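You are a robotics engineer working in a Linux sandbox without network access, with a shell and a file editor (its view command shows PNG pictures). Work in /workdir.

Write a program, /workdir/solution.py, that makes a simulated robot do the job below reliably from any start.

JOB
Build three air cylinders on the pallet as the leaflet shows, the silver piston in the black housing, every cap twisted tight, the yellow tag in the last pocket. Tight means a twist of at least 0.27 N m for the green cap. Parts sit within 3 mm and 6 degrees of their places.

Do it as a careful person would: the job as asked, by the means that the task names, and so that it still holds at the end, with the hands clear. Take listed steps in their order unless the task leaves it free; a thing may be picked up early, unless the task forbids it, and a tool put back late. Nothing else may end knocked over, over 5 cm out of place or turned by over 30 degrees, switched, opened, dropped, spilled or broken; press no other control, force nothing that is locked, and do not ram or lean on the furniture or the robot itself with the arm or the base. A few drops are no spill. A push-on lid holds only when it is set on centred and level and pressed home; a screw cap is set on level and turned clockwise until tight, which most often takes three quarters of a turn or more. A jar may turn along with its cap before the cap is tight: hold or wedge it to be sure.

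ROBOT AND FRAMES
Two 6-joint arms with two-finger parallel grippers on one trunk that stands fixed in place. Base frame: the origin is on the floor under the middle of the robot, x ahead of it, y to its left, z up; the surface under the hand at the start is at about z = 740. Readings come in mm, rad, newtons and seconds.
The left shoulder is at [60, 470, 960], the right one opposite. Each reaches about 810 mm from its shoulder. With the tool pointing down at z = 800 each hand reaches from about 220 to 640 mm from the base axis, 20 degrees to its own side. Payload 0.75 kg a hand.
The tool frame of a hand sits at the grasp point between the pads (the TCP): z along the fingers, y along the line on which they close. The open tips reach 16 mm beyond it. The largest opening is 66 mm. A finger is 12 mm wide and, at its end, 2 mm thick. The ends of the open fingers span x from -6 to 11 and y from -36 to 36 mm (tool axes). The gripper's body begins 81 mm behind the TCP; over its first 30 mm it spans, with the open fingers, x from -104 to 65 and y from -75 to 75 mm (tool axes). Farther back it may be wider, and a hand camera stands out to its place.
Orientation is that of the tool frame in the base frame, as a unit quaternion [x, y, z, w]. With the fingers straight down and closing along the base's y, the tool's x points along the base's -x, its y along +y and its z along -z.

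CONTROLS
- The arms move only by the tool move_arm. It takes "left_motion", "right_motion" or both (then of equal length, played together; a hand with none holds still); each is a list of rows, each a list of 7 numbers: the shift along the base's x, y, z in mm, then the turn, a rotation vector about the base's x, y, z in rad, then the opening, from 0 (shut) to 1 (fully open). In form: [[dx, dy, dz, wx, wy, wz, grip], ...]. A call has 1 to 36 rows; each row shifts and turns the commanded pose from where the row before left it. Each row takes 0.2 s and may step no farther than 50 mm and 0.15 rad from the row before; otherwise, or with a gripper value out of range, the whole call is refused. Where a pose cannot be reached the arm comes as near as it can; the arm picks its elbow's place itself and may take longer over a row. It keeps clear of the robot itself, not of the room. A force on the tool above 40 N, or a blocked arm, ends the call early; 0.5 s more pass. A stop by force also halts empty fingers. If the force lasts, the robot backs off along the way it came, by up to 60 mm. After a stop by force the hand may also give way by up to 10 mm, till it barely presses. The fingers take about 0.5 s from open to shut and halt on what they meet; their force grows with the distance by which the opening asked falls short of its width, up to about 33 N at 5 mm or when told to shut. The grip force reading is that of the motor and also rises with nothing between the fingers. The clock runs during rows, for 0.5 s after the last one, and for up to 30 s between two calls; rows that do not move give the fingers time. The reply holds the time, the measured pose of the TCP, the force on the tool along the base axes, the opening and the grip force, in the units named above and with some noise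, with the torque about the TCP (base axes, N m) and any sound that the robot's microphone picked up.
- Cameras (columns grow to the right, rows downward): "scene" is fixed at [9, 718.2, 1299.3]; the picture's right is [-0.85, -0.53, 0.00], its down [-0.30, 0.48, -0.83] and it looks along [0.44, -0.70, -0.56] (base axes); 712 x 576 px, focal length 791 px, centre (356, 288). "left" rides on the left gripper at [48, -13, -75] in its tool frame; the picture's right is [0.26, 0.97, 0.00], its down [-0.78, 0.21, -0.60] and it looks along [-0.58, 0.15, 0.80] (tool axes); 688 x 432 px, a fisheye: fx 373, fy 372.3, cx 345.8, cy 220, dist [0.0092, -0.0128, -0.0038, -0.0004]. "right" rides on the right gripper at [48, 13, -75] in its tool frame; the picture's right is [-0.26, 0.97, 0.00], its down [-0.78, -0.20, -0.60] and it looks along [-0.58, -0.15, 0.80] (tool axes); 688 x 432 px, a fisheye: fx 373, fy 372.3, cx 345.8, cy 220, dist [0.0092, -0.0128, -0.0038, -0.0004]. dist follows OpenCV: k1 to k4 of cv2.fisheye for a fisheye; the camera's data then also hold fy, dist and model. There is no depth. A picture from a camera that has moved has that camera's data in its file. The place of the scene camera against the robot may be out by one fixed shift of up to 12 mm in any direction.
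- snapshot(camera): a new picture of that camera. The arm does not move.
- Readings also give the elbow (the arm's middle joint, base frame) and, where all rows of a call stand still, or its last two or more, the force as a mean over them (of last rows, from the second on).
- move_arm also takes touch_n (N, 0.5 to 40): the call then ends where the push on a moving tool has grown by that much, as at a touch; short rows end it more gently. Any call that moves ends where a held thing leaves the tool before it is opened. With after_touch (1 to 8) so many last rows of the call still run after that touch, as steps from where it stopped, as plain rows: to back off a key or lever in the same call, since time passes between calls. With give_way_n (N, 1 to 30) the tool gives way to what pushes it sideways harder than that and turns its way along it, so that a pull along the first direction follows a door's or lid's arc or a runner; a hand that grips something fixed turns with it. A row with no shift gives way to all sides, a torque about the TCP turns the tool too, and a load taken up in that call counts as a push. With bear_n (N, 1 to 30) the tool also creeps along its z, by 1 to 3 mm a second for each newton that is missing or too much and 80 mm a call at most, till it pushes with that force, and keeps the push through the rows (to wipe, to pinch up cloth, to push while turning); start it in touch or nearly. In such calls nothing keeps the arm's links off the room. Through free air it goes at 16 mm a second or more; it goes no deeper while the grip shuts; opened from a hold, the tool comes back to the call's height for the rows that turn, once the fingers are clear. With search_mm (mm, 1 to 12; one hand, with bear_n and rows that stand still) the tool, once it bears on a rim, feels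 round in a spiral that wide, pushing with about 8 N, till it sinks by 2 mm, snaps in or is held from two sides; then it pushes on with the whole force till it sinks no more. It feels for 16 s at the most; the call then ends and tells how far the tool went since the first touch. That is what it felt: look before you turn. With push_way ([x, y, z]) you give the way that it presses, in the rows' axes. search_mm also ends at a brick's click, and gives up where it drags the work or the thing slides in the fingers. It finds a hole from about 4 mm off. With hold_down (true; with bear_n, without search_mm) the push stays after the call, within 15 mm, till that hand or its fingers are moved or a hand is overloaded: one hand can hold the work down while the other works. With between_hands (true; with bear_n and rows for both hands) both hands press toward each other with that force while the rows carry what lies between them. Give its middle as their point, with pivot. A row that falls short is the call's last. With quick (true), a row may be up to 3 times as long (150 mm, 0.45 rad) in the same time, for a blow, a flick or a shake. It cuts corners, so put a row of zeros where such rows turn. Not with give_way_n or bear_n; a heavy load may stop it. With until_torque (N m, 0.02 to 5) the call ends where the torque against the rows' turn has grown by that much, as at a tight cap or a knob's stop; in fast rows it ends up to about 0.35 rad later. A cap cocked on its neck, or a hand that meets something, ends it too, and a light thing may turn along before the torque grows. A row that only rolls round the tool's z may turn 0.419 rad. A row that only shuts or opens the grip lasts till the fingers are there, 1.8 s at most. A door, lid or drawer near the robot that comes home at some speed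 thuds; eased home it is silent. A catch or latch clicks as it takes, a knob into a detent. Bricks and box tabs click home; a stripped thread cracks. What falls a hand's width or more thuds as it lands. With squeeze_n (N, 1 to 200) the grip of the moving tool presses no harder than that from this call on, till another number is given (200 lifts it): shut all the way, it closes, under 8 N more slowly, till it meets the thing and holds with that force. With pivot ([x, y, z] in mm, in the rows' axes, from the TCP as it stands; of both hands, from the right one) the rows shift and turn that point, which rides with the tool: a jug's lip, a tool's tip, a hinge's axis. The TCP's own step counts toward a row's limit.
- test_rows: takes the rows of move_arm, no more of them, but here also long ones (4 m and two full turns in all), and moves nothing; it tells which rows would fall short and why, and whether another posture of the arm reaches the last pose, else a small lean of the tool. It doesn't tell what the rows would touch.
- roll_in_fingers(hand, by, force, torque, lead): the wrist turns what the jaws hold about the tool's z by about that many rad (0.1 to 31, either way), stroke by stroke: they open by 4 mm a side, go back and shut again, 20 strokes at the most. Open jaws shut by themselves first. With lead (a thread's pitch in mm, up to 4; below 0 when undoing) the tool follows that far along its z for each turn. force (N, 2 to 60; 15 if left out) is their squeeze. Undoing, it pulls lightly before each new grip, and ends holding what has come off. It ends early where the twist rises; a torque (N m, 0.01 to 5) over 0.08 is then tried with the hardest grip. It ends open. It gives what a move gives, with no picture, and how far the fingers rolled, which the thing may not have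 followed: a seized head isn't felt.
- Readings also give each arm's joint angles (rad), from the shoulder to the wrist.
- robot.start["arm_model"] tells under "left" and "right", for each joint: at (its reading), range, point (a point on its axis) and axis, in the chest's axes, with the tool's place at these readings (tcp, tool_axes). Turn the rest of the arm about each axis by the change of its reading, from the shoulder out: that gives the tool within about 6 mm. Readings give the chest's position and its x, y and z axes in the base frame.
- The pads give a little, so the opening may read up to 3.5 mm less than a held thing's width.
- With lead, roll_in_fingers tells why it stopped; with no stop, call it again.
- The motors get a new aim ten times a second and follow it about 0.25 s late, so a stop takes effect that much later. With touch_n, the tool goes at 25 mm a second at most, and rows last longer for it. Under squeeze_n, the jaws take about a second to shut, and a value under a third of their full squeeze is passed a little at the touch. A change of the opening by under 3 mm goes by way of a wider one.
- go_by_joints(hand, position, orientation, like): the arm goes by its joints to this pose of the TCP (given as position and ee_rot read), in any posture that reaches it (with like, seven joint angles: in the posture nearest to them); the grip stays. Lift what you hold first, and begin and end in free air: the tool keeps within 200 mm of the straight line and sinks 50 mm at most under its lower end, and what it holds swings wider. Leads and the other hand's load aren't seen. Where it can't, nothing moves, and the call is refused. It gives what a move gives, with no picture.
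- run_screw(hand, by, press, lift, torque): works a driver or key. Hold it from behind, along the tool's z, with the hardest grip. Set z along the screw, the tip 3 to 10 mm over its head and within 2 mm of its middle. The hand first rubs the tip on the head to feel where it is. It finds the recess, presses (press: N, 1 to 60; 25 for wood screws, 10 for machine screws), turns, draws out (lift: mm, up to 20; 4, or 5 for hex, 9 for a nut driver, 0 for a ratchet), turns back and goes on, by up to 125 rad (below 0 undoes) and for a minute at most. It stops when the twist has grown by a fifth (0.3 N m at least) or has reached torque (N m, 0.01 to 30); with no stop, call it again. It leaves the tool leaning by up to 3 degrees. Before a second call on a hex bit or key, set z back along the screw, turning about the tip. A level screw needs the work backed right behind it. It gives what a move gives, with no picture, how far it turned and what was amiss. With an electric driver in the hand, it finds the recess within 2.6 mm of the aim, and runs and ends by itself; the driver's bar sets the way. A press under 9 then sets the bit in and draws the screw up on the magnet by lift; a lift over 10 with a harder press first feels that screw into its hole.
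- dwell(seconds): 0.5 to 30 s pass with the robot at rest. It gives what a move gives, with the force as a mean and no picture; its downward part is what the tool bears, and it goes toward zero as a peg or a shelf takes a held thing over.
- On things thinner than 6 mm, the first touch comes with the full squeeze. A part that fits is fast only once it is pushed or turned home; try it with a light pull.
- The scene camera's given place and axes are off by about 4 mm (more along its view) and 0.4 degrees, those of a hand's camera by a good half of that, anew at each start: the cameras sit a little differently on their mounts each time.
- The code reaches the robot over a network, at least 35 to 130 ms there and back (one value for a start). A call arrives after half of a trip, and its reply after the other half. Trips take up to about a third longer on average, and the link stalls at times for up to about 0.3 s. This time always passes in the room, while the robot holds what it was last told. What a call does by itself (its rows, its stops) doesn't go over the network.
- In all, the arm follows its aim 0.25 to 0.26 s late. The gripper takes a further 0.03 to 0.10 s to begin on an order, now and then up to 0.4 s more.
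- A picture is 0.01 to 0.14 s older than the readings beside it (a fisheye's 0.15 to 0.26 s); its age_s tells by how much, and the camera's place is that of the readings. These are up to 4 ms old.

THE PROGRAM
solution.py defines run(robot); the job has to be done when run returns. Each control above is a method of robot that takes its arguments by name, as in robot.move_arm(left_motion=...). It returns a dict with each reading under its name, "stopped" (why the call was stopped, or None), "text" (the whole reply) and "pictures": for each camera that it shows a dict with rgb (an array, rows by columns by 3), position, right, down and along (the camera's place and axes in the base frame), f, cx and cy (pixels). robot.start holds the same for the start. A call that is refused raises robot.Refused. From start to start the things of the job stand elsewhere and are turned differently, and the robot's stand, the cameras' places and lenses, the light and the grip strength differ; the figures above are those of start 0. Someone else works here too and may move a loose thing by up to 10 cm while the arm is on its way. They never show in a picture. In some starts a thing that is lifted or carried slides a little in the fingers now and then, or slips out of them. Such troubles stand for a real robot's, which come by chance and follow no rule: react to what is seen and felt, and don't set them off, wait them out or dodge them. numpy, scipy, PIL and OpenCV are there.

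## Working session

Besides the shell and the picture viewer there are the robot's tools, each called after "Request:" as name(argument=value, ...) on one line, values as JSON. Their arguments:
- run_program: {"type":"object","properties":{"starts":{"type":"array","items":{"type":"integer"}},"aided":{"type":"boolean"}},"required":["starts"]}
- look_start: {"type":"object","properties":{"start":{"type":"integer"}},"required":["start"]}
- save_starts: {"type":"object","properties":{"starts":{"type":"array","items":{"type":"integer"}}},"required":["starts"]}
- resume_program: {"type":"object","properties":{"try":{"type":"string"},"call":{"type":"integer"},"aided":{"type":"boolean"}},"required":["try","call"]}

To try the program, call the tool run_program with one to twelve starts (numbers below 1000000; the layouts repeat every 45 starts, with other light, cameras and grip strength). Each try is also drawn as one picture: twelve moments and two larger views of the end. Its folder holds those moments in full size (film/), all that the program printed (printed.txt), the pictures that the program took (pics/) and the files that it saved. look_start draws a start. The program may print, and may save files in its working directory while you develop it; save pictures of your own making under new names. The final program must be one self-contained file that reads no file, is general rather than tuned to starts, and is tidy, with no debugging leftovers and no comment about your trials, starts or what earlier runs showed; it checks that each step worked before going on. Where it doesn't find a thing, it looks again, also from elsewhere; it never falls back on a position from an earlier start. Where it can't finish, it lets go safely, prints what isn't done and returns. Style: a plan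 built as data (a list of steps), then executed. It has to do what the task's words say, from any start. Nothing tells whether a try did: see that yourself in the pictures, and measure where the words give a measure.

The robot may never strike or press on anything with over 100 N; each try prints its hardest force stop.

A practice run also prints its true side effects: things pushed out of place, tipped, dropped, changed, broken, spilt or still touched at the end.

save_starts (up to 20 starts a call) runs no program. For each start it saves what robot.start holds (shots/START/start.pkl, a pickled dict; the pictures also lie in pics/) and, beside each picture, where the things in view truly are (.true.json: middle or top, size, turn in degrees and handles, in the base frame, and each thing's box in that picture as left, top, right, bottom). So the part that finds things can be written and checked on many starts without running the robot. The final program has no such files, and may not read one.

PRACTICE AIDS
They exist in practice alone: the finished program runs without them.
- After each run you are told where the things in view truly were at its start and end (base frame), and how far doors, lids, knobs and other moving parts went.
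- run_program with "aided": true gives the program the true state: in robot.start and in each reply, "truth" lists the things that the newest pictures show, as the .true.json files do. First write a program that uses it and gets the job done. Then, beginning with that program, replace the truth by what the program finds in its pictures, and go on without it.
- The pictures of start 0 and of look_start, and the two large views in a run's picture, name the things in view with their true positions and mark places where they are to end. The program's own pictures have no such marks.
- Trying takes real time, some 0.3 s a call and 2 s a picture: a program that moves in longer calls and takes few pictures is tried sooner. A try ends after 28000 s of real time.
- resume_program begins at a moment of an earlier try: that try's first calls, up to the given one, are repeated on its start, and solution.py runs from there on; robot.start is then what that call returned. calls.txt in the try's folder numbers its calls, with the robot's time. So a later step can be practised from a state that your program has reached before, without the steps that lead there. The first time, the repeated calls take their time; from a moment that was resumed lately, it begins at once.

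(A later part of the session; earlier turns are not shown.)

```bash
cd /workdir && cat src/a_geometry.py src/b_view.py src/c_arm.py
```

```text
"""Builds three air cylinders and sets the data tag on the pallet, in the leaflet's order.

Lengths are in mm and angles in rad. A pose is a 4 x 4 matrix in the base frame.
"""
import collections
import copy
import functools
import itertools
from dataclasses import dataclass, replace

import cv2
import numpy as np
from scipy import ndimage
from scipy.spatial import ConvexHull
from scipy.spatial.transform import Rotation

# ---------------------------------------------------------------------------- geometry

DEG = np.pi / 180
UP = np.array([0.0, 0.0, 1.0])


def turn(vector):
    return Rotation.from_rotvec(np.array(vector, float)).as_matrix()


def turn_of(matrix):
    return Rotation.from_matrix(matrix).as_rotvec()


def rot_y(angle):
    c, s = np.cos(angle), np.sin(angle)
    return np.array([[c, 0, s], [0, 1, 0], [-s, 0, c]])


def rot_z(angle):
    c, s = np.cos(angle), np.sin(angle)
    return np.array([[c, -s, 0], [s, c, 0], [0, 0, 1]])


def pose(position, axes=np.eye(3)):
    result = np.eye(4)
    result[:3, :3], result[:3, 3] = axes, position
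    return result


def inverse(frame):
    return pose(-frame[:3, :3].T @ frame[:3, 3], frame[:3, :3].T)


def carry(frame, points):
    return np.asarray(points, float) @ frame[:3, :3].T + frame[:3, 3]


def nudged(frame, twist):
    """The frame shifted by twist[:3] and turned about its own origin by twist[3:]."""
    return pose(frame[:3, 3] + twist[:3], turn(twist[3:]) @ frame[:3, :3])


def shifted(frame, shift):
    return pose(frame[:3, 3] + shift, frame[:3, :3])


def twist_between(start, end):
    return np.r_[end[:3, 3] - start[:3, 3], turn_of(end[:3, :3] @ start[:3, :3].T)]


def stretch(start, end, step, swing=0.14):
    """Poses along the straight line from start to end, at most step mm and swing rad apart."""
    twist = twist_between(start, end)
    count = int(max(1, np.ceil(norm(twist[:3]) / step), np.ceil(norm(twist[3:]) / swing)))
    return [nudged(start, twist * k / count) for k in range(1, count + 1)]


def norm(vectors):
    return np.linalg.norm(vectors, axis=-1)


def unit(vectors):
    return vectors / np.maximum(norm(vectors), 1e-9)[..., None]


def wrap(angle, period=2 * np.pi):
    return (angle + period / 2) % period - period / 2


def tilt_of(frame):
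    return np.arccos(np.clip(frame[2, 2], -1, 1))


def yaw_of(frame):
    return np.arctan2(frame[1, 0], frame[0, 0])


def tool_axes(heading, lean):
    """Fingers down and closing level, their tips leaning forward along the heading."""
    return rot_z(heading) @ rot_y(-lean) @ np.diag([-1.0, 1.0, -1.0])


def heading_and_lean(tool):
    heading = np.arctan2(-tool[0, 1], tool[1, 1])
    return heading, np.arctan2(tool[:3, 2] @ rot_z(heading)[:, 0], -tool[2, 2])


class Setback(Exception):
    """A step did not work out and may be tried again."""


def persist(action, tries):
    """Calls the action with the number of the try till it works."""
    for attempt in range(tries):
        try:
            return action(attempt)
        except Setback as reason:
            dev.log(dev.n(), 'RETRY', reason)  #DBG
            if attempt == tries - 1:
                raise
            print(f"{reason}; trying again")


# ---------------------------------------------------------------------------- pictures

class View:
    """A hand's fisheye picture with the pose of its camera, and the pixels that the fingers leave free."""

    def __init__(self, picture):
        self.rgb = np.asarray(picture["rgb"])
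        axes = np.array([picture["right"], picture["down"], picture["along"]], float).T
        self.camera = pose(picture["position"], Rotation.from_matrix(axes).as_matrix())
        self.focal = np.array([picture["f"], picture["fy"]])
        self.centre = np.array([picture["cx"], picture["cy"]])
        self.dist = picture["dist"]
        self.free = np.ones(self.rgb.shape[:2], bool)
        self.screens = []  # blocks that hide what is behind them
        smooth = cv2.GaussianBlur(self.rgb.astype(np.float32), (0, 0), 0.7)
        self.colour = smooth / np.percentile(smooth.mean(2), 75)

    @property
    def eye(self):
        return self.camera[:3, 3]

    def slopes(self):
        """The change of colour from column to column and from row to row, against the brightness there."""
        brightness = norm(self.colour)[..., None] + 0.2
        return [np.float32(np.gradient(self.colour, axis=axis) / brightness) for axis in (1, 0)]

    def project(self, points):
        local = (np.asarray(points, float) - self.eye) @ self.camera[:3, :3]
        radius = norm(local[..., :2]) + 1e-9
        angle = np.minimum(np.arctan2(radius, local[..., 2]), 1.3)
        bent = angle * (1 + angle ** 2 * np.polyval(self.dist[::-1], angle ** 2))
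        return local[..., :2] * (bent / radius)[..., None] * self.focal + self.centre

    def shows(self, pixels, border=4):
        rows, columns = self.free.shape
        u, v = np.clip(pixels[..., 0], 0, columns - 1), np.clip(pixels[..., 1], 0, rows - 1)
        inside = (u >= border) & (u < columns - border) & (v >= border) & (v < rows - border)
        return inside & self.free[v.astype(int), u.astype(int)]

    def sees(self, points):
        seen, rays = self.shows(self.project(points)), points - self.eye
        for block in self.screens:
            level = self.eye + rays * ((block.top - self.eye[2]) / np.minimum(rays[:, 2:], -1e-3))
            seen &= (points[:, 2] > block.top - 2) | (block.aside(level) > 0)
        return seen

    def hide(self, corners, margin=0):
        """Marks the pixels behind the convex body with these corners as hidden."""
        share = np.linspace(0, 1, 7)[:, None, None, None]
        points = (corners[:, None] * share + corners[None] * (1 - share)).reshape(-1, 3)
        hull = cv2.convexHull(np.round(self.project(points)).astype(np.int32))
        hidden = np.zeros(self.free.shape, np.uint8)
        cv2.fillConvexPoly(hidden, hull, 1)
        cv2.polylines(hidden, [hull], True, 1, 2 * margin + 1)
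        self.free = self.free & (hidden == 0)

    def drift(self, point, shifts):
        """By how many pixels things near the point move with each of the shifts."""
        return (self.project(point + shifts) - self.project(point))[:, None]

    def pixels_per_mm(self, point):
        return self.focal[0] / norm(point - self.eye)


def sample(image, pixels):
    """The image's values at these pixels, interpolated."""
    flat = pixels.reshape(-1, 2).astype(np.float32)
    grid = np.pad(flat, ((0, -len(flat) % 1000), (0, 0))).reshape(-1, 1000, 2)
    values = cv2.remap(image, grid, None, cv2.INTER_LINEAR, borderMode=cv2.BORDER_REPLICATE)
    return values.reshape(-1, *image.shape[2:])[:len(flat)].reshape(pixels.shape[:-1] + image.shape[2:])


# An outline is an array of edge points. Each has its place, its direction along the edge, a direction
# across the edge and the change of colour that way, which is zero where it may be any.

GRAIN, TINT_GRAIN = 0.035, 0.01  # the change of light, and of tint, from pixel to pixel on a plain surface
ANY, LIGHT = np.zeros(3), unit(np.ones(3))
RED, GREEN = unit(np.array([1, -0.5, -0.5])), unit(np.array([-0.5, 1, -0.5]))
YELLOW, BRONZE = unit(np.array([0.5, 0.5, -1])), unit(np.array([1, 0, -1.0]))


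def circle(radius, height, change, centre=(0, 0), count=48):
    """A level circle, with this change of colour from its inside to its outside."""
    angle = np.linspace(0, 2 * np.pi, count, endpoint=False)
    outward = np.stack([np.cos(angle), np.sin(angle), 0 * angle], 1)
    return np.stack([radius * outward + [*centre, height], np.cross(UP, outward), outward,
                     np.tile(change, (count, 1))], 1)


def line(start, end, across, change, count):
    start, end = np.array(start, float), np.array(end, float)
    places = start + np.linspace(0.1, 0.9, count)[:, None] * (end - start)
    return np.stack([places, *(np.tile(row, (count, 1)) for row in (unit(end - start), across, change))], 1)


def drum(eye, radius, low, high, change, count=48):
    """The silhouette of an upright cylinder as it is seen from the eye."""
    pieces = []
    for height, way in ((low, -1), (high, 1)):
        rim = circle(radius, height, change, count=count)
        wall_shows = rim[:, 2] @ eye > radius
        rim[:, 2, 2] = way
        pieces.append(rim[wall_shows != (way * (eye[2] - height) > 0)])
    if norm(eye[:2]) > 1.5 * radius:
        for side in (1, -1):
            outward = rot_z(np.arctan2(eye[1], eye[0]) + side * np.arccos(radius / norm(eye[:2])))[:, 0]
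            pieces.append(line(radius * outward + low * UP, radius * outward + high * UP, outward, change,
                               int(1 + (high - low) * count / radius / 12)))
    return np.concatenate(pieces)


def crosses(eye, outline, radius, low, high):
    """Which of the outline's lines of sight run through this upright cylinder, before or behind their point."""
    rays = outline[:, 0] - eye
    ends = np.sort((np.array([low, high]) - eye[2]) / (rays[:, 2:] + 1e-9), 1)
    nearest = np.clip(-(rays[:, :2] @ eye[:2]) / (norm(rays[:, :2]) ** 2 + 1e-9), ends[:, 0], ends[:, 1])
    return norm(eye[:2] + nearest[:, None] * rays[:, :2]) < radius


def projected_outline(view, outline, frame):
    """Places, pixels, pixel normals and changes of colour of the outline's points that the view shows."""
    places = carry(frame, outline[:, 0])
    pixels = view.project(places)
    along = view.project(places + 0.1 * outline[:, 1] @ frame[:3, :3].T) - pixels
    across = view.project(places + 0.1 * outline[:, 2] @ frame[:3, :3].T) - pixels
    normals = unit(along[:, ::-1] * [1, -1])
    normals *= np.sign(np.sum(normals * across, 1))[:, None]
    shown = view.sees(places)
    return places[shown], pixels[shown], normals[shown], outline[shown, 3]


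def edge_strength(slope, changes):
    return np.where(changes.any(-1), np.sum(slope * changes, -1), norm(slope))


def nearest_edges(view, pixels, normals, changes, reach):
    """Offset along each normal, and contrast, of the best edge within reach pixels."""
    steps = np.arange(-np.ceil(reach) - 1, np.ceil(reach) + 1.1, 0.5)
    lanes = pixels[:, None] + normals[:, None] * steps[:, None]
    aside = normals[:, None, ::-1] * [1, -1]
    profile = sum(sample(view.colour, lanes + k * aside) for k in (-1, 0, 1)) / 3
    slope = edge_strength(profile[:, 2:] - profile[:, :-2], changes[:, None])
    before, at, after, steps = slope[:, :-2], slope[:, 1:-1], slope[:, 2:], steps[2:-2]
    peaks = np.where((at >= before) & (at >= after), at, 0) / (norm(profile[:, 2:-2]) + 0.2)
    peaks *= view.shows(lanes[:, 2:-2], 1)
    best = np.argmax(np.sqrt(np.maximum(peaks, 0)) * (1 - 0.4 * (steps / reach) ** 2), 1)
    before, at, after, contrast = (a[np.arange(len(best)), best] for a in (before, at, after, peaks))
    return steps[best] + 0.25 * (before - after) / np.minimum(before - 2 * at + after, -1e-6), contrast


@dataclass
class Fit:
    frame: np.ndarray
    covariance: np.ndarray
    matched: int = 0
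    shown: int = 0

    @property
    def share(self):
        return self.matched / max(self.shown, 1)


def spread(*deviations):
    return np.diag(np.square(deviations, dtype=float))


def fit_outline(views, outline_at, expected, covariance, reaches, start=None, faint=0.015, noise=0.8):
    """The pose near the expected one at which the outline lies on the edges of the views.

    outline_at gives the outline as it is seen from a point of the thing's own frame.
    """
    fit = Fit(expected if start is None else start, covariance)
    prior = np.linalg.inv(covariance)
    for reach in reaches:
        slopes, misses, shown = [np.zeros((0, 6))], [np.zeros(0)], 0
        for view in views:
            outline = outline_at(carry(inverse(fit.frame), view.eye))
            places, pixels, normals, changes = projected_outline(view, outline, fit.frame)
            if len(places):
                offset, strength = nearest_edges(view, pixels, normals, changes, reach)
                slope = np.stack([np.sum((view.project(places + 0.01 * axis) - pixels) * normals, 1)
                                  for axis in np.eye(3)], 1) / 0.01
                slopes.append(np.c_[slope, np.cross(places - fit.frame[:3, 3], slope)][strength > faint])
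                misses.append(offset[strength > faint])
                shown += len(places)
        slopes, misses = np.concatenate(slopes), np.concatenate(misses)
        step, so_far = np.zeros(6), twist_between(expected, fit.frame)
        for width in np.array([3, 2, 1.4, 1, 1]) * max(0.5, reach / 6):
            weights = 1 / (1 + ((misses - slopes @ step) / width) ** 2) ** 2 / (noise * max(1, reach / 3)) ** 2
            information = (slopes.T * weights) @ slopes + prior
            step = np.linalg.solve(information, (slopes.T * weights) @ misses - prior @ so_far)
        matched = int(np.sum(abs(misses - slopes @ step) < 0.8))
        fit = Fit(nudged(fit.frame, step), np.linalg.inv(information), matched, shown)
    return fit


def outline_scores(view, outline_at, frame, shifts):
    """For each shift of the frame, how well the view's edges run along the outline (1 at best, 0 by chance).

    Edges that all run one way count for little. Also gives the share of the outline that the view shows.
    """
    outline = outline_at(carry(inverse(frame), view.eye))
    _, pixels, normals, changes = projected_outline(view, outline, frame)
    if not len(pixels):
        return np.zeros(len(shifts)), 0.0
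    pixels = np.float32(pixels) + np.float32(view.drift(frame[:3, 3], shifts))
    known, (u, v) = changes.any(1), np.float32(normals.T)
    changes = np.float32(np.where(known[:, None], changes, LIGHT))
    by_u, by_v = (np.einsum("spc,pc->sp", sample(image, pixels), changes) for image in view.slopes)
    across, along = by_u * u + by_v * v, by_u * v - by_v * u
    grain = np.float32(np.maximum(GRAIN * abs(changes @ LIGHT), TINT_GRAIN))
    scores = np.where(known, across * abs(across), across ** 2 - along ** 2) / (across ** 2 + along ** 2 + grain ** 2)
    uu, vv, uv = (scores @ weights / len(u) for weights in (u * u, v * v, u * v))
    return 2 * np.sqrt(np.maximum(uu * vv - uv ** 2, 0)) * (uu + vv > 0), len(u) / len(outline)


@dataclass(frozen=True)
class Colour:
    """Ranges of the logs of red and of blue over green, and of the brightness against the table's."""
    red: tuple = (-9, 9)
    blue: tuple = (-9, 9)
    light: tuple = (0, 9)

    def covers(self, colours):
        tints = np.log((colours + 0.02) / (colours[..., 1:2] + 0.02))
        values = np.stack([tints[..., 0], tints[..., 2], colours.mean(-1)], -1)
        low, high = np.transpose([self.red, self.blue, self.light])
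        return np.all((values > low) & (values < high), -1)

# ---------------------------------------------------------------------------- the arms

UPPER_ARM, FOREARM, HAND, ELBOW_OFFSET = 305.85, 300.0, 199.8, 0.196
JOINT_LOW = np.array([-3.0, -1.75, 0.42, -2.9, 0.2, -2.95])
JOINT_HIGH = np.array([3.0, 1.21, 3.0, 2.9, 2.15, 2.95])
EASY_LOW, EASY_HIGH = np.array([-2.0, -1.2, 1.0, -2.0, 0.7, -2.2]), np.array([2.0, 1.0, 2.8, 2.0, 1.9, 2.2])
EASY_SCALE = np.array([0.4, 0.2, 0.15, 0.4, 0.15, 0.4])
SHOULDER, ELBOW, WRIST = 1, 2, [3, 4]
# How far each joint trails its command and sags under it, in all postures and for each mm of reach.
PLAY, PLAY_PER_MM = np.array([1.0, 1.7, 6.3, 3.7, 4.5, 2.0]) / 1000, np.array([0, 2.5e-5, 0, 0, 0, 0])
SAG, SAG_PER_MM = np.array([0, 0, 0.010, 0, 0, 0]), np.array([0, 4e-5, 0, 0, 0, 0])
# A dying shake that frees the elbow's and the wrist's joints and leaves them near their command.
SHAKE = np.outer([-30, 20, -14, 9, -5, 0], [0, 0, -0.75, 0.65, 1, 0]) / 1000
MAX_OPENING = 66.0
TIP = np.array([3.6, 0.0, 16.5])

# One finger, from its pad outward: the corners of its body and the lines of its silhouette.
FINGER_BODY = np.array([[8.6, 0, 16.6], [8.6, 2.3, 16.6], [-1.4, -0.3, 16.6], [-1.4, 2.3, 16.6],
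                        [17, 0, -25], [16, 18, -20], [-16, 0, -25], [-16, 18, -20]])
FINGER_ROOT = np.array([[15, 0, -24], [16, 18, -22], [-16, 0, -22], [-16, 18, -22], [22, 3, -38], [23, 30, -36],
                        [-24, 0, -58], [-24, 30, -58], [25, 0, -58], [25, 30, -58]])
FINGER_LINES = [([5.22, -0.24, 16.55], [-1.18, -0.26, 16.55], [0, -1, 1], LIGHT, 8),
                ([-1.18, -0.26, 16.55], [-15.9, 3.78, -24.45], [-0.3, -1, 0], LIGHT, 20),
                ([8.44, 2.22, 16.55], [15.83, 17.14, -19.45], [1, 0.5, 1], LIGHT, 20)]


def on_both_fingers(points, opening):
    return [(np.asarray(points) + [0, opening / 2, 0]) * [1, side, 1] for side in (1, -1)]


def finger_outline(opening):
    outline = np.concatenate([line(*edge) for edge in FINGER_LINES])
    outline[:, 0, 1] += opening / 2
    mirrored = outline.copy()
    mirrored[:, :3, 1] *= -1
    return np.concatenate([outline, mirrored])


class Arm:
    """One arm: its kinematics, its readings and moves that allow for the friction in its joints."""

    def __init__(self, robot, name):
        self.robot, self.name = robot, name
        self.side = 1 if name == "left" else -1
        self.shoulder = np.add(robot.start["chest position"], robot.start["arm_model"][name]["point"][1])
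        self.errors = np.zeros(12)
        self.take_reading(robot.start)
        self.mount = inverse(self.read) @ View(robot.start["pictures"][name]).camera
        self.command = self.aim(self.backward(self.read))
        self.grip = min(1.0, self.opening / MAX_OPENING)

    def take_reading(self, reply):
        self.read = pose(reply[self.name + "_position"], Rotation.from_quat(reply[self.name + "_ee_rot"]).as_matrix())
        self.joints = np.delete(reply[self.name + "_joint angles"], 2)
        self.opening = reply[self.name + "_grip_width"]
        self.force = np.array(reply[self.name + "_force"])  #DBG
        self.moment = np.array(reply[self.name + "_moment"])

    def forward(self, joints):
        base = rot_z(-self.side * joints[0])
        forearm = base @ rot_y(joints[1] + joints[2])
        wrist = self.shoulder + UPPER_ARM * base @ rot_y(joints[1] + ELBOW_OFFSET)[:, 2] + FOREARM * forearm[:, 2]
        axes = forearm @ rot_z(-self.side * joints[3]) @ rot_y(joints[4]) @ rot_z(-self.side * joints[5])
        return pose(wrist + HAND * axes[:, 2], axes)

    def backward(self, tool):
        """The joints, elbow up, that bring the tool nearest to this pose."""
        wrist = tool[:3, 3] - HAND * tool[:3, 2] - self.shoulder
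        bend = np.arccos(np.clip((wrist @ wrist - UPPER_ARM ** 2 - FOREARM ** 2) / (2 * UPPER_ARM * FOREARM), -1, 1))
        swing = np.arctan2(wrist[1], wrist[0])
        raised = np.arctan2(norm(wrist[:2]), wrist[2]) - np.arctan2(FOREARM * np.sin(bend),
                                                                    UPPER_ARM + FOREARM * np.cos(bend))
        rest = (rot_z(swing) @ rot_y(raised + bend)).T @ tool[:3, :3]
        return np.array([-self.side * swing, raised - ELBOW_OFFSET, bend + ELBOW_OFFSET,
                         -self.side * np.arctan2(rest[1, 2], rest[0, 2]), np.arccos(np.clip(rest[2, 2], -1, 1)),
                         -self.side * np.arctan2(rest[2, 1], -rest[2, 0])])

    def correction(self, joints, errors=None):
        """What turns a read pose into the true one, given the errors of the joints and of the shoulder's seat."""
        errors = self.errors if errors is None else errors
        seat = nudged(pose(self.shoulder), errors[6:]) @ pose(-self.shoulder)
        return seat @ self.forward(joints + errors[:6]) @ inverse(self.forward(joints))

    @property
    def tool(self):
        return self.correction(self.joints) @ self.read

    def as_read(self, tool):
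        read = tool
        for _ in range(3):
            read = inverse(self.correction(self.backward(read))) @ tool
        return read

    def strain(self, tool):
        """A cost that grows as the pose stretches the arm out or brings its joints near their ends."""
        joints = self.backward(tool) - self.errors[:6]
        if np.any(joints < JOINT_LOW) or np.any(joints > JOINT_HIGH):
            return np.inf
        return np.sum((np.maximum(np.maximum(EASY_LOW - joints, joints - EASY_HIGH), 0) / EASY_SCALE) ** 2)

    def bearing(self, point):
        return np.arctan2(point[1] - self.shoulder[1], point[0] - self.shoulder[0])

    def aim(self, joints, way=0.0):
        """The command that brings the arm to these joints, each coming this way (-1 to 1)."""
        reach = norm((self.forward(joints)[:3, 3] - self.shoulder)[:2])
        return self.forward(joints + (PLAY + PLAY_PER_MM * reach) * way - SAG - SAG_PER_MM * reach)

    def send(self, commands, rest=0):
        """Moves the commanded pose through these poses. Returns why it stopped, if it did."""
        rows = []
        for command in commands:
            for passed in stretch(self.command, command, 48.0):
                rows.append([*map(float, twist_between(self.command, passed)), self.grip])
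                self.command = passed
        rows += [[0.0] * 6 + [self.grip]] * rest
        for first in range(0, len(rows), 36):
            reply = self.robot.move_arm(**{self.name + "_motion": rows[first:first + 36]})
            for arm in (self, self.other):
                arm.take_reading(reply)
                if reply["stopped"]:
                    arm.command = arm.aim(arm.backward(arm.read))
            if reply["stopped"]:
                return reply["stopped"]
        return None

    def course(self, path):
        """Commands that lead the joints along the path, first taking up their play wherever they turn round."""
        commands, joints, way = [], self.backward(self.read), None
        for wanted in path:
            before, way = way, np.clip((wanted - joints) / (0.004 if way is None else 0.002), -1, 1)
            if before is None or abs(way - before)[SHOULDER] > 1:
                commands.append(self.aim(joints, way))
            commands.append(self.aim(wanted, way))
            joints = wanted
        return commands

    def drive(self, commands, joints, rest=0, trust=0.6):
        """Sends commands that should end at these joints, and learns from where they really end."""
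        stopped = self.send(commands, rest)
        if stopped:
            raise Setback(f"the {self.name} arm was stopped: {stopped}")
        self.command = nudged(self.command, trust * twist_between(self.forward(joints), self.read))

    def joints_along(self, tools, step):
        corners = [self.read] + [self.as_read(tool) for tool in tools]
        return [self.backward(passed) for start, end in zip(corners, corners[1:])
                for passed in stretch(start, end, step)]

    def move(self, *tools, step=40.0, rest=0, trust=0.6):
        """Goes along straight lines by these true poses, and eases into the last."""
        path = self.joints_along(tools, step)
        before = path[-2] if len(path) > 1 else self.backward(self.read)
        if abs(path[-1] - before).max() > 0.03:
            path.insert(-1, 0.3 * before + 0.7 * path[-1])
        self.drive(self.course(path), path[-1], rest, trust)

    def swing(self, start, end):
        """Joints along the way on which all of them turn evenly, a row apart."""
        frames = [self.forward(joints) for joints in np.linspace(start, end, 9)]
        steps = np.array([twist_between(*pair) for pair in zip(frames, frames[1:])])
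        count = 8 * max(norm(steps[:, :3]).max() / 44, norm(steps[:, 3:]).max() / 0.135)
        return list(np.linspace(start, end, int(count) + 2)[1:])

    def follow(self, path, rest=0):
        """Goes along these joints, and eases into the last."""
        before = path[-2] if len(path) > 1 else self.backward(self.read)
        if abs(path[-1] - before).max() > 0.03:
            path = path[:-1] + [0.3 * before + 0.7 * path[-1], path[-1]]
        self.drive(self.course(path), path[-1], rest)

    def place_of(self, joints, point):
        return carry(self.correction(joints) @ self.forward(joints), point)

    def solve(self, point, target, free):
        """The joints that bring this point of the tool to the target when only the free ones move."""
        joints = self.backward(self.read)
        for _ in range(3):
            place = self.place_of(joints, point)
            slopes = np.stack([self.place_of(joints + 1e-4 * axis, point) - place for axis in np.eye(6)[free]], 1)
            joints[free] += 1e-4 * np.linalg.lstsq(slopes, target - place, rcond=None)[0]
        return joints

    def hover(self, tool, height):
        """The pose from which the shoulder alone brings the tool down by about this height."""
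        joints = self.backward(tool)
        joints[SHOULDER] -= height / norm((tool[:3, 3] - self.shoulder)[:2])
        return self.forward(joints)

    def line_up(self, point, target, tolerance, by=SHOULDER, tries=7):
        """Sets the wrist so that the shoulder alone will bring this point of the tool down on the target.

        By the elbow, the point is brought right to the target.
        """
        for _ in range(tries):
            joints = self.backward(self.read)
            change = (self.solve(point, target, [by, *WRIST]) - joints) * (SHAKE[0] != 0)
            astray = abs(change) * [0, 0, 2 * HAND, HAND, HAND, 0] > tolerance
            if not astray.any() or (by == ELBOW and norm(self.place_of(joints, point) - target) < tolerance):
                return True
            joints += change * astray
            self.drive([self.aim(joints + shake * astray) for shake in SHAKE], joints, trust=0.5)
        return False

    def sink(self, point, height, step=4.0):
        """The joints along which the shoulder alone brings this point of the tool to that height."""
        start, end = self.backward(self.read), self.backward(self.read)
        place = self.place_of(start, point)
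        for _ in range(3):
            end[SHOULDER] += (self.place_of(end, point)[2] - height) / norm((place - self.shoulder)[:2])
        return list(np.linspace(start, end, int(np.ceil(abs(place[2] - height) / step)) + 1)[1:])

    def relax(self):
        """Takes the push off the joints, so that none creeps on later."""
        self.send([self.aim(self.backward(self.read))])

    def want_opening(self, opening):
        self.grip = float(np.clip(opening / MAX_OPENING, 0, 1))

    def set_opening(self, opening):
        self.want_opening(opening)
        self.send([], rest=1)

    def raised(self, tool, height):
        """The pose lifted till the whole hand is above this height, and drawn in if the arm is too short for that."""
        tool = shifted(tool, UP * max(0, height - carry(tool, hand_points(self.side, 66))[:, 2].min()))
        for _ in range(30):
            if self.backward(tool)[ELBOW] > 0.6:
                break
            tool = shifted(tool, -5 * rot_z(self.bearing(tool[:3, 3] - HAND * tool[:3, 2]))[:, 0])
        return tool

    def route(self, goal, height, bow):
        """Joints on the way up to the height, across in a bow toward the robot, and down to the goal."""
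        goal = self.as_read(goal)
        start, end = self.raised(self.read, height), self.raised(goal, height)
        swing = self.swing(self.backward(start), self.backward(end))
        bows = bow * np.sin(np.linspace(0, np.pi, len(swing) + 1)[1:])
        across = [shifted(self.forward(joints), [-back, 0, 0]) for joints, back in zip(swing, bows)]
        legs = stretch(self.read, start, 35), [self.raised(tool, height) for tool in across], stretch(end, goal, 35)
        return [[self.backward(passed) for passed in leg] for leg in legs]

    def look(self):
        """A picture by the hand's camera, with the readings that place it."""
        view = View(self.robot.snapshot(camera=self.name)["pictures"][self.name])
        view.arm, view.joints, view.read, view.opening = self, self.joints, self.read, self.opening
        self.place(view)
        self.hide_fingers(view)
        return view

    def place(self, view):
        view.camera = self.correction(view.joints) @ view.read @ self.mount

    def hide_fingers(self, view):
        view.free = np.ones_like(view.free)
        for body in on_both_fingers(FINGER_BODY, view.opening) + on_both_fingers(FINGER_ROOT, view.opening):
            view.hide(carry(view.camera @ inverse(self.mount), body), margin=4)

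    def find_fingers(self, views):
        """Works out how the camera truly sits on the hand from the open fingers in its pictures."""
        view = copy.copy(views[0])
        view.camera, view.free = self.mount, np.ones_like(view.free)
        view.colour = np.max([other.colour for other in views], axis=0)
        fit = fit_outline([view], lambda eye: finger_outline(view.opening), np.eye(4),
                          spread(3, 3, 3, 0.003, 0.003, 0.003), (30, 20, 12, 7, 4, 3), faint=0.12)
        if fit.share < 0.6:
            raise Setback(f"the {self.name} fingers do not show clearly")
        self.mount = inverse(fit.frame) @ self.mount
        for view in views:
            self.place(view)
            self.hide_fingers(view)
```

```bash
cd /workdir && cat src/d_pallet.py src/e_parts.py src/f_room.py
```

```text
# ---------------------------------------------------------------------------- the pallet

TABLE, PALLET_TOP, POCKET_DEPTH = 740.0, 775.0, 4.0
POCKET_RADIUS, POCKET_X, POCKET_Y = 20.68, 59.42, 35.03
LABEL_Y, LABEL_HALF = -47.95, (25.1, 6.6)

# The leaflet's pockets, as seen from the pallet's label.
POCKETS = {"back left": (-POCKET_X, POCKET_Y), "back right": (POCKET_X, POCKET_Y),
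           "front right": (POCKET_X, -POCKET_Y), "front left": (-POCKET_X, -POCKET_Y)}


def pallet_outline(pockets, label=True):
    x, y = LABEL_HALF
    edges = [circle(POCKET_RADIUS, 0, LIGHT, POCKETS[name], 40) for name in pockets]
    for side in (1, -1) if label else ():
        edges.append(line([-x, LABEL_Y + side * y, 0.7], [x, LABEL_Y + side * y, 0.7], [0, -side, 0], LIGHT, 14))
        edges.append(line([side * x, LABEL_Y - y, 0.7], [side * x, LABEL_Y + y, 0.7], [-side, 0, 0], LIGHT, 5))
    return np.concatenate(edges)


class Calibration:
    """A Kalman filter that learns both arms' errors and the pallet's pose from views of the pallet.

    An arm has lasting errors in its joints and seat, and passing ones that change with its posture.
    """

    LASTING = np.r_[np.array([1.0, 0.6, 0.6, 2.5, 1.0, 4.0]) * DEG, 2.0, 2.0, 3.0, [0.3 * DEG] * 3]
    PASSING = np.array([0.05, 0.06, 0.09, 0.15, 0.15, 0.15]) * DEG
    ONE_VIEW = spread(0.15, 0.15, 0.15, 0.001, 0.001, 0.001)

    def __init__(self, arms):
        self.arms = arms
        self.slots = {arm.name: 3 + 18 * k + np.arange(18) for k, arm in enumerate(arms)}
        self.joints = {arm.name: arm.joints for arm in arms}
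        self.state = np.zeros(39)
        self.covariance = spread(1, 1, 1, *self.LASTING, *self.PASSING, *self.LASTING, *self.PASSING)

    @property
    def pallet(self):
        return pose([*self.state[:2], PALLET_TOP], rot_z(self.state[2]))

    def set_pallet(self, frame, shift, swing):
        self.state[:3] = frame[0, 3], frame[1, 3], yaw_of(frame)
        self.covariance[:3], self.covariance[:, :3] = 0, 0
        self.loosen_pallet(shift, swing)

    def loosen_pallet(self, shift, swing):
        self.covariance[:3, :3] += spread(shift, shift, swing)

    def errors(self, arm, state):
        own = state[self.slots[arm.name]]
        return np.r_[own[:6] + own[12:], own[6:12]]

    def follow(self, view):
        """Lets the passing errors fade by how far the joints have gone since the arm's last view."""
        arm = view.arm
        slots = self.slots[arm.name][12:]
        kept = np.ones(39)
        kept[slots] = np.exp(-abs(view.joints - self.joints[arm.name]) / 0.6)
        self.joints[arm.name] = view.joints
        self.state *= kept
        self.covariance *= np.outer(kept, kept)
        self.covariance[slots, slots] += self.PASSING ** 2 * (1 - kept[slots] ** 2)
        arm.errors = self.errors(arm, self.state)
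        arm.place(view)

    def forget_passing(self, views):
        """Places these views anew by the lasting errors alone."""
        for arm in self.arms:
            slots = self.slots[arm.name][12:]
            self.state[slots], self.covariance[slots], self.covariance[:, slots] = 0, 0, 0
            self.covariance[slots, slots] = self.PASSING ** 2
            arm.errors = self.errors(arm, self.state)
        for view in views:
            view.arm.place(view)

    def seen_pallet(self, view, state):
        """Where the pallet would show in the view if this state were the true one."""
        truly = view.arm.correction(view.joints, self.errors(view.arm, state))
        return view.arm.correction(view.joints) @ inverse(truly) @ pose([*state[:2], PALLET_TOP], rot_z(state[2]))

    def doubt(self, view):
        """How the pallet's pose in the view depends on the state, and how uncertain it is."""
        slopes = np.stack([twist_between(self.pallet, self.seen_pallet(view, self.state + 1e-5 * axis)) / 1e-5
                           for axis in np.eye(39)], 1)
        lever = np.eye(6)
        lever[:3, 3:] = np.cross(np.eye(3), self.pallet[:3, 3] - view.read[:3, 3]).T
        return slopes, slopes @ self.covariance @ slopes.T + lever @ self.ONE_VIEW @ lever.T

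    def learn(self, view, outline, start=None, least=30):
        """Fits the pallet in the view and takes the result in. Returns the fit, or None if it is poor."""
        slopes, doubt = self.doubt(view)
        blur = np.sqrt(np.trace(doubt[:3, :3])) * view.pixels_per_mm(self.pallet[:3, 3])
        reaches = [reach for reach in (14, 9, 6) if reach < 4 * blur and (start is None or reach < 10)] + [4, 3, 2.5]
        fit = fit_outline([view], lambda eye: outline, self.pallet, doubt, reaches, start=start)
        if fit.matched < least or fit.share < 0.5:
            return None
        gain = self.covariance @ slopes.T @ np.linalg.inv(doubt)
        state = self.state
        for _ in range(3):
            state = self.state + gain @ (twist_between(self.seen_pallet(view, state), fit.frame)
                                         + slopes @ (state - self.state))
        self.state = state
        self.covariance -= gain @ (doubt - fit.covariance) @ gain.T
        for arm in self.arms:
            arm.errors = self.errors(arm, self.state)
        view.arm.place(view)
        return fit

    def follow_pallet(self, expected, seen):
        """Shifts and turns the pallet toward a pocket that is seen off its place. The arms' errors stay as they are."""
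        miss, lever = (seen - expected)[:2], expected[:2] - self.state[:2]
        if norm(miss) > 2.5:
            self.loosen_pallet(norm(miss) / 2, norm(miss) / 150)
        slopes = np.c_[np.eye(2), [-lever[1], lever[0]]]
        own, noise = self.covariance[:3, :3], spread(1.5, 1.5)
        gain = own @ slopes.T @ np.linalg.inv(slopes @ own @ slopes.T + noise)
        kept = np.eye(39)
        kept[:3, :3] -= gain @ slopes
        self.state[:3] += gain @ miss
        self.covariance = kept @ self.covariance @ kept.T
        self.covariance[:3, :3] += gain @ noise @ gain.T


# The table as a map, with a cell every 1.5 mm.
CELL, MAP_CORNER = 1.5, np.array([150.0, -420.0])
MAP = MAP_CORNER + CELL * np.stack(np.meshgrid(np.arange(380), np.arange(620), indexing="ij"), -1)


def mapped(view, image, height):
    """The view's image laid on the map at this height, and the cells that it shows from near enough."""
    places = np.dstack([MAP, np.zeros(MAP.shape[:2]) + height])
    pixels = view.project(places)
    return sample(image, pixels), view.shows(pixels) & (norm(places - view.eye) < 2 * (view.eye[2] - height) + 40)


def pocket_map(view):
    """For each cell, from 0 to 1: how much it looks like the middle of a pocket, a ring round a plain floor."""
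    grey, shown = mapped(view, np.log(view.colour.mean(2) + 0.05), PALLET_TOP)
    slope = np.dstack(np.gradient(grey)) * shown[..., None]
    around = CELL * np.stack(np.mgrid[-16:17, -16:17], -1)
    ring, floor = np.exp(-(norm(around) - POCKET_RADIUS) ** 2), 1.0 * (norm(around) < 14)
    rough = cv2.filter2D(norm(slope), -1, floor / floor.sum())
    slope /= (norm(slope) + 0.02)[..., None]
    rim = sum(cv2.filter2D(slope[..., k], -1, unit(around)[..., k] * ring / ring.sum()) for k in (0, 1))
    return np.clip(rim / 0.3 - 1, 0, 1) * np.clip(2 - rough / 0.02, 0, 1)


def spot_pallet(views, blur, expected=None):
    """How many pockets fit the views at best, and the pallet's pose for that, up to half a turn."""
    pockets = 0
    for view in views:
        away = CELL * np.minimum(cv2.distanceTransform(np.uint8(pocket_map(view) < 0.3), cv2.DIST_L2, 5), 50)
        pockets = pockets + np.exp(-(away / blur) ** 2)
    pockets = np.sqrt(pockets)
    yaws, scales, near = np.arange(0, 180, 3) * DEG, [1.0], True
    if expected is not None:
        yaws, scales = yaw_of(expected) + np.arange(-14, 15, 2) * DEG, np.arange(0.91, 1.1, 0.03)
        near = norm(MAP - expected[:2, 3]) < 50
    best = 0.0, None
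    for yaw, scale in itertools.product(yaws, scales):
        steps = np.round(np.array(list(POCKETS.values())) @ rot_z(yaw)[:2, :2].T * scale / CELL).astype(int)
        score = near * sum(np.roll(pockets, -step, (0, 1)) for step in steps)
        if score.max() > best[0]:
            seen = np.r_[MAP[score == score.max()][0], PALLET_TOP]
            best = score.max(), pose(views[0].eye + (seen - views[0].eye) / scale, rot_z(yaw))
    return best


def print_on_label(views, pallet):
    """How strongly the views are patterned where this pose puts the pallet's label."""
    patch = np.mgrid[-22:22.1, LABEL_Y - 5:LABEL_Y + 5.1, 0.7:1].reshape(3, -1).T
    contrasts = []
    for view in views:
        pixels = view.project(carry(pallet, patch))
        if view.shows(pixels).mean() > 0.7:
            grey = sample(view.colour, pixels[view.shows(pixels)]).mean(1)
            contrasts.append(grey.std() / grey.mean())
    return np.median(contrasts) if contrasts else 0.1

# ---------------------------------------------------------------------------- the parts
# A part's frame has its origin in the middle of its foot and its z along its axis.

RADIUS, HOUSING_HEIGHT, TUBE_HEIGHT, CAP_HEIGHT, CAP_PLATE = 19.9, 25.0, 23.0, 8.0, 3.6
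CYLINDER_HEIGHT, THIRD = 28.8, 120 * DEG
PROUD = 4.0  # how much higher a cap stands on the housing's rim than in its seat
ON_SIDE, UPTURNED, OVERHANG = 90 * DEG, 180 * DEG, 16 * DEG
CLEAR_MARKS = 0.3
COIL_RADIUS, COIL_PITCH, WIRE_RADIUS = 6.75, 3.9, 0.62
REDDISH, GREENISH = Colour(red=(0.6, 9)), Colour(red=(-9, -0.22), blue=(-9, -0.1))
YELLOWISH, BRONZED = Colour(red=(-0.1, 0.35), blue=(-9, -0.6)), Colour(red=(0.08, 0.9), blue=(-1.6, -0.06))
BLACK, GREY = Colour(red=(-0.45, 0.2), light=(0, 0.33)), Colour((-0.28, 0.05), (-0.08, 0.26), (0.3, 9))
TEAL = Colour((-0.7, -0.3), (0.04, 0.35), (0.3, 0.8))


def housing_outline(eye, bore, shine, contrast):
    """The rim's inner edge, the tube's top and, if it stands out, the silhouette."""
    edges = [circle(16.9, HOUSING_HEIGHT, shine), circle(12.35, TUBE_HEIGHT, -shine, count=36),
             circle(bore, TUBE_HEIGHT, shine, count=36)] if eye[2] > HOUSING_HEIGHT + 0.4 * norm(eye[:2]) else []
    return np.concatenate(edges + [drum(eye, RADIUS, 0, HOUSING_HEIGHT, contrast, 60 if contrast.any() else 30)])


def piston_outline(eye, radius, contrast):
    """The silhouette; on a piston that hardly stands out, also the seal, the rod's end and its hole."""
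    head, rod = drum(eye, radius, 0, 3, contrast, 30), drum(eye, 3.6, 3, 21, contrast, 16)
    if contrast.any():
        return np.concatenate([head[~crosses(eye, head, 4.1, 3, 21)], rod[~crosses(eye, rod, radius + 0.5, 0, 3)]])
    if eye[2] < 3:
        rod = rod[~crosses(eye, rod, radius + 0.5, 0, 3)]
    else:
        head = head[~crosses(eye, head, 4.1, 3, 21)]
    seal = np.concatenate([circle(radius, 0.8, LIGHT, count=70), circle(radius, 2.2, LIGHT, count=70)])
    faces = seal[:, 2] @ unit(eye) > 0.45
    seal[:, 2] = np.sign(seal[:, 0, 2:] - 1.5) * UP
    return np.concatenate([head, rod, seal[faces]] + [circle(1.5, 21, LIGHT, count=24)] * int(unit(eye)[2] > 0.5))


@functools.lru_cache(None)
def spring_wire():
    """Points of the wire, and its direction there: four turns between two closed ends."""
    turns = np.linspace(-1, 5, 270)
    wire = np.stack([COIL_RADIUS * np.cos(2 * np.pi * turns), COIL_RADIUS * np.sin(2 * np.pi * turns),
                     0.7 + COIL_PITCH * np.clip(turns, 0, 4)], 1)
    return wire, unit(np.gradient(wire, axis=0))


def spring_outline(eye):
    """The edges of the wire where no other turn covers them, or the silhouette from where it is too fine to see."""
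    if norm(eye) > 195:
        return drum(eye, 7.2, 0.5, 16.5, -BRONZE, 30)
    whole = spring_wire()[0]
    wire, along = (rows[::2] for rows in spring_wire())
    across = unit(np.cross(along, eye - wire))
    edges = np.concatenate([np.stack([wire + WIRE_RADIUS * side * across, along, side * across, 0 * wire - BRONZE], 1)
                            for side in (1, -1)])
    nearest = (unit(edges[:, 0] + 0.5 * edges[:, 2] - eye) @ unit(whole - eye).T).max(1)
    return edges[np.arccos(np.minimum(nearest, 1)) * norm(eye - whole.mean(0)) > WIRE_RADIUS + 0.35]


def cap_outline(eye, top=CAP_HEIGHT):
    return drum(eye, RADIUS - 0.1, top - CAP_PLATE, top, -GREEN, 72)


def cylinder_outline(eye):
    """The cap's silhouette, or that of the whole if it is seen from the side."""
    if eye[2] > HOUSING_HEIGHT + 0.4 * norm(eye[:2]):
        return cap_outline(eye, CYLINDER_HEIGHT)
    return drum(eye, RADIUS, 0, CYLINDER_HEIGHT, ANY, 60)


def cylinder_skin(eye):
    """The cap's top, or the near side of its rim if it is seen from the side."""
    if eye[2] > HOUSING_HEIGHT + 0.8 * norm(eye[:2]):
        return np.r_[ring(9, CYLINDER_HEIGHT, 8), ring(17, CYLINDER_HEIGHT - 1.5)]
    rim = ring(RADIUS, CYLINDER_HEIGHT - CAP_PLATE / 2, 40)
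    return rim[unit(rim[:, :2]) @ unit(eye[:2]) > 0.5]


def tag_outline(eye):
    rings = [circle(radius + 0.65 * side, 18, side * YELLOW, count=24) for radius in (9.7, 13.7) for side in (1, -1)]
    return np.concatenate([drum(eye, RADIUS, 0, 18, -YELLOW, 60)] + rings * int(eye[2] > 40))


def ring(radius, height, count=16):
    return circle(radius, height, ANY, count=count)[:, 0]


@dataclass(frozen=True, eq=False)
class Kind:
    """A kind of part."""
    name: str
    colour: Colour
    skin: object  # the points at which it shows that colour, or what gives them for a place of the eye
    outline: callable
    profile: tuple  # radius and height of the rims on which it can rest
    grip_depth: float  # how far under its top the tips take it
    mouth: float = 0.0  # how high over the pallet its foot is as it enters its place,
    seat: float = -POCKET_DEPTH  # and once it is in
    drop: float = 0.0  # how far above its seat the fingers have to let it go
    tilts: tuple = (0.0,)  # at which it may be found,
    fallen: tuple = ()  # and further ones after a fall
    reversible: bool = False  # it may stand on either end
    rights_itself: float = 30 * DEG  # from up to this tilt
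    lying_grips: tuple = ()  # how it is taken unless it stands: how far from its foot, how wide and how far askew
    phases: int = 1  # in how many turns about its axis it looks different
    least_score: float = 0.4
    crown: np.ndarray = None  # the points that still show once it is inside a housing

    @property
    def height(self):
        return self.profile[-1][1]

    @property
    def radius(self):
        return max(radius for radius, _ in self.profile)

    @property
    def width(self):
        return 2 * self.profile[-1][0]

    @property
    def rims(self):
        return np.concatenate([ring(radius, height) for radius, height in self.profile])

    def middle(self, frame):
        return carry(frame, UP * self.height / 2)

    def depth_under(self, axes):
        """How far the part reaches below its origin when it is turned this way."""
        return max(radius * norm(axes[2, :2]) - height * axes[2, 2] for radius, height in self.profile)

    def resting(self, axes, place, level):
        """The part's frame when it rests on the level with its middle over the place."""
        return pose([*(place[:2] - axes[:2, 2] * self.height / 2), level + self.depth_under(axes)], axes)

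    def off_upright(self, axes):
        return min(tilt_of(axes), np.pi - tilt_of(axes)) if self.reversible else tilt_of(axes)

    def settled(self, frame, level):
        """The frame in which the part comes to rest when it is let go in this one and tips over its lowest point."""
        if self.reversible and tilt_of(frame) > ON_SIDE:
            frame = frame @ pose(UP * self.height, rot_y(np.pi))
        tips = min((tilt - tilt_of(frame) for tilt in self.tilts + self.fallen), key=abs)
        tipping = turn(tips * unit(np.cross(UP, frame[:3, 2])))
        pivot = min(carry(frame, self.rims), key=lambda point: point[2])
        return self.resting(tipping @ frame[:3, :3], pivot + tipping @ (self.middle(frame) - pivot), level)

    @property
    def spins(self):
        return [rot_z(2 * np.pi * k / self.phases) for k in range(self.phases)]

    def postures(self, place, level, tilts, spins=None):
        """The frames in which it may rest there at these tilts. A piston's rod may also hang over an edge."""
        frames, headings = [], np.arange(0, 180 if self.reversible else 360, 15) * DEG
        for tilt, spin in itertools.product(tilts, self.spins[:spins]):
            for heading in headings if 0 < tilt < UPTURNED else [0]:
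                frames.append(self.resting(rot_z(heading) @ rot_y(tilt) @ spin, place, level))
                if ON_SIDE < tilt < UPTURNED:
                    frames.append(frames[-1] @ pose([0, 0, 0], rot_y(OVERHANG)))
        return frames


def housing(name, colour, bore, shine, contrast):
    outline = functools.partial(housing_outline, bore=bore, shine=shine, contrast=contrast)
    return Kind(name, colour, ring(18.4, 24), outline, ((RADIUS, 0), (RADIUS, HOUSING_HEIGHT)), grip_depth=11,
                fallen=(ON_SIDE, UPTURNED), lying_grips=((14, 2 * RADIUS, 0),))


def piston(name, colour, radius, contrast, least_score):
    outline = functools.partial(piston_outline, radius=radius, contrast=contrast)
    return Kind(name, colour, np.r_[ring(radius - 2, 3, 8), ring(1, 10, 4), ring(1, 16, 4)], outline,
                ((radius, 0), (radius, 3), (3.6, 21)), grip_depth=7, mouth=19, seat=-1, drop=10,
                tilts=(0, ON_SIDE + np.arctan2(radius - 3.6, 18)), least_score=least_score, crown=ring(2.4, 21),
                lying_grips=((13.5, 7.2, 0), (1.5, 2 * radius, 0), (10.5, 21.5, 90 * DEG)))


RED_HOUSING = housing("red housing", REDDISH, 10.5, np.array([1.0, 0, 0]), -RED)
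BLACK_HOUSING = housing("black housing", BLACK, 8.5, LIGHT, LIGHT)
SILVER_HOUSING = housing("silver housing", GREY, 10.5, LIGHT, ANY)
BLACK_PISTON = piston("black piston", BLACK, 9.5, LIGHT, least_score=0.4)
SILVER_PISTON = piston("silver piston", GREY, 7.5, ANY, least_score=0.22)
SPRING = Kind("spring", BRONZED, spring_wire()[0][::9], spring_outline, ((7.5, 0), (7.5, 17)), grip_depth=6,
              mouth=20, seat=2.5, drop=10, tilts=(0, ON_SIDE), reversible=True, rights_itself=21 * DEG,
              lying_grips=((8.5, 15, 0), (8.5, 17, 90 * DEG)), phases=6, least_score=0.1, crown=ring(COIL_RADIUS, 16.4))
CAP = Kind("green cap", GREENISH, ring(9, CAP_HEIGHT), cap_outline,
           ((16.4, 0), (RADIUS, CAP_HEIGHT - CAP_PLATE), (RADIUS, CAP_HEIGHT)), grip_depth=3.8, mouth=21, seat=16.8,
           fallen=(UPTURNED,), rights_itself=82 * DEG, lying_grips=((6.5, 2 * RADIUS, 0),))
TAG = Kind("yellow tag", YELLOWISH, ring(17, 18), tag_outline, ((RADIUS, 0), (RADIUS, 18)), grip_depth=8,
           fallen=(ON_SIDE,), lying_grips=((12, 2 * RADIUS, 0),), least_score=0.25)
CYLINDER = Kind("cylinder", GREENISH, cylinder_skin, cylinder_outline, ((RADIUS, 0), (RADIUS, CYLINDER_HEIGHT)),
                grip_depth=19, fallen=(ON_SIDE,), rights_itself=42 * DEG, lying_grips=((15, 2 * RADIUS, 0),))
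POCKET = Kind("pocket", Colour(), ring(10, 0), lambda eye: circle(POCKET_RADIUS, 0, LIGHT, count=80),
              ((POCKET_RADIUS, 0),), grip_depth=0, seat=0)


@dataclass(eq=False)
class Part:
    kind: Kind
    frame: np.ndarray
    level: float
    score: float = 1.0

    @property
    def middle(self):
        return self.kind.middle(self.frame)

    @property
    def upright(self):
        return tilt_of(self.frame) < 30 * DEG

    @property
    def lying(self):
        return 30 * DEG < tilt_of(self.frame) < UPTURNED - 30 * DEG

    @property
    def believed(self):
        return self.score > self.kind.least_score


def refit(view, kind, frame, shift, lift, tilt, reaches=(4, 3, 2.5)):
    """Fits the part's outline near this frame, from which it may be off by about so much."""
    covariance, axis = spread(shift, shift, lift, tilt, tilt, 0.12 * norm(frame[:2, 2]) + 0.001), frame[:3, 2]
    covariance[3:, 3:] += np.outer(axis, axis) * 0.4 ** 2 * (kind.phases > 1)
    return fit_outline([view], kind.outline, frame, covariance, reaches)


def turn_of_marks(view, frame, radius, height, half_width):
    """The yaw, up to a third of a turn, of three light marks on this circle of the frame, and how clear they are."""
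    angles = np.arange(360) * DEG
    centre = carry(frame, UP * height)
    outward = np.stack([np.cos(angles), np.sin(angles)], 1)
    pixels = view.project(centre + radius * np.c_[outward, -outward @ frame[:2, 2]])
    light, shown = np.log(sample(view.colour, pixels)[:, 0] + 0.05), 1.0 * view.shows(pixels)

    def mean_about(half):
        total, count = (ndimage.uniform_filter1d(row, 2 * half + 1, mode="wrap") for row in (light * shown, shown))
        return total / np.maximum(count, 1e-3)

    clear = (shown * (mean_about(half_width) - mean_about(3 * half_width))).reshape(3, 120).sum(0)
    return angles[np.argmax(clear)], clear.max()


def green_all_round(view, frame, height):
    """Whether the cap at this height over the frame lacks its white marks, as one that is upside down does."""
    pixels = view.project(carry(frame, ring(14.5, height, 360)))
    red, green, _ = sample(view.colour, pixels).T + 0.02
    tints = np.log(red / green)[view.shows(pixels)]
    return len(tints) > 200 and np.sum(tints > 0.5 * np.median(tints)) < 5


def bronze_outside_bore(view, frame):
    """Whether a spring shows over the tube of the housing in this frame, as one that is not down does."""
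    tube = np.concatenate([ring(radius, TUBE_HEIGHT, 60) for radius in (11.5, 12.5, 13.5)])
    pixels = view.project(carry(frame, tube))
    return np.sum(BRONZED.covers(sample(view.colour, pixels)) & view.shows(pixels)) > 8


def best_frame(views, kind, frames, reach):
    """Of these frames, each shifted by up to reach mm, the one that the views bear out best, and its score."""
    step = max(reach / 16, 1.2 / max(view.pixels_per_mm(frames[0][:3, 3]) for view in views))
    ticks = step * np.arange(-np.ceil(reach / step), np.ceil(reach / step) + 1)
    shifts = np.array([(x, y, 0) for x in ticks for y in ticks])
    best = -1.0, frames[0]
    for frame in frames:
        total, weight = 0, 0.3
        for view in views:
            scores, share = outline_scores(view, kind.outline, frame, shifts)
            skin = carry(frame, kind.skin(carry(inverse(frame), view.eye)) if callable(kind.skin) else kind.skin)
            pixels = view.project(skin[view.sees(skin)]) + view.drift(frame[:3, 3], shifts)
            if pixels.size:
                scores *= np.minimum(kind.colour.covers(sample(view.colour, pixels)).mean(1) / 0.8, 1)
            if len(views) > 1:
                scores = cv2.blur(cv2.dilate(scores.reshape(len(ticks), -1), np.ones((4, 4))), (2, 2)).ravel()
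            total, weight = total + scores * share ** 2, weight + share ** 2
        if total.max() / weight > best[0]:
            best = total.max() / weight, shifted(frame, shifts[np.argmax(total)])
    return best


def locate(view, kind, frame, reach, lift, tilt, heights=(0,)):
    """Seeks the part within reach of this frame, at these heights over it. Returns its fit."""
    frames = [shifted(frame, height * UP) @ pose([0, 0, 0], spin) for height in heights for spin in kind.spins]
    score, found = best_frame([view], kind, frames, reach)
    return refit(view, kind, found if score > 0.1 else frame, 1.0, lift, tilt, (6, 4, 3, 2.5))


def locate_capped(view, frame, reach):
    """The cylinder's frame, shifted to where the view shows the middle of its cap, which may be proud and cocked."""
    foot = UP * (CYLINDER_HEIGHT - CAP_HEIGHT)
    fit = locate(view, CAP, frame @ pose(foot), reach, 2.0, 0.08, (0, PROUD / 2, PROUD))
    dev.log('  capped', fit.matched, fit.shown, twist_between(frame @ pose(foot), fit.frame) * [1, 1, 1, 57, 57, 57], dev.theta(fit.frame[:3, 3]))  #DBG
    plate = UP * (CAP_HEIGHT - CAP_PLATE / 2)
    return replace(fit, frame=shifted(frame, carry(fit.frame, plate) - carry(frame, foot + plate)))

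# ---------------------------------------------------------------------------- room to move

def box_corners(x, y, z):
    return np.array(list(itertools.product(x, y, z)), float)


def along_edges(corners, step):
    """Points along the edges of the convex body with these corners."""
    edges = {tuple(sorted(pair)) for face in ConvexHull(corners).simplices for pair in itertools.combinations(face, 2)}
    return np.concatenate([np.linspace(corners[a], corners[b], int(2 + norm(corners[a] - corners[b]) / step))
                           for a, b in edges])


@functools.lru_cache(None)
def hand_points(side, opening):
    """Points on the fingers, their seats, the rail, the motor, both cameras and the wrist, in the tool's frame."""
    seat = box_corners((-20, 20), (0, 28), (-78, -58))
    fingers = [along_edges(body, step) for part, step in ((FINGER_BODY, 4), (FINGER_ROOT, 10), (seat, 16))
               for body in on_both_fingers(part, opening)]
    rail = np.r_[box_corners((-18, 18), (-75, 75), (-101, -78)), box_corners((-33, 33), (-30, 30), (-101, -78))]
    bodies = [rail, box_corners((-60, 15), (-16, 16), (-137, -100)), box_corners((-110, -58), (-25, 25), (-142, -100)),
              box_corners((30, 65), (-24 * side, -2 * side), (-96, -73)),
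              box_corners((-35, 35), (-35, 35), (-230, -140))]
    return np.unique(np.concatenate(fingers + [along_edges(body, 16) for body in bodies]).round(1), axis=0)


@dataclass
class Block:
    """Something that stands in the way: an upright box with rounded corners, or a cylinder."""
    centre: np.ndarray
    top: float
    radius: float = 0.0
    half: tuple = (0.0, 0.0)
    yaw: float = 0.0

    @property
    def row(self):
        return [*self.centre[:2], *self.half, self.yaw, self.radius, self.top]

    def aside(self, points):
        """How far each point lies beside it."""
        return beside(points, *self.row[:-1])


def beside(points, x, y, half_x, half_y, yaw, radius):
    local = (points[..., 0] - x + 1j * (points[..., 1] - y)) * np.exp(-1j * yaw)
    along, across = abs(local.real) - half_x, abs(local.imag) - half_y
    return np.hypot(np.maximum(along, 0), np.maximum(across, 0)) + np.minimum(np.maximum(along, across), 0) - radius


def distances(points, blocks):
    """The distance of each point from each of the blocks, which are given as rows."""
    aside, above = beside(points[:, None], *blocks.T[:-1]), points[:, 2:] - blocks[:, -1]
    return np.hypot(np.maximum(aside, 0), np.maximum(above, 0)) + np.minimum(np.maximum(aside, above), 0)
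```

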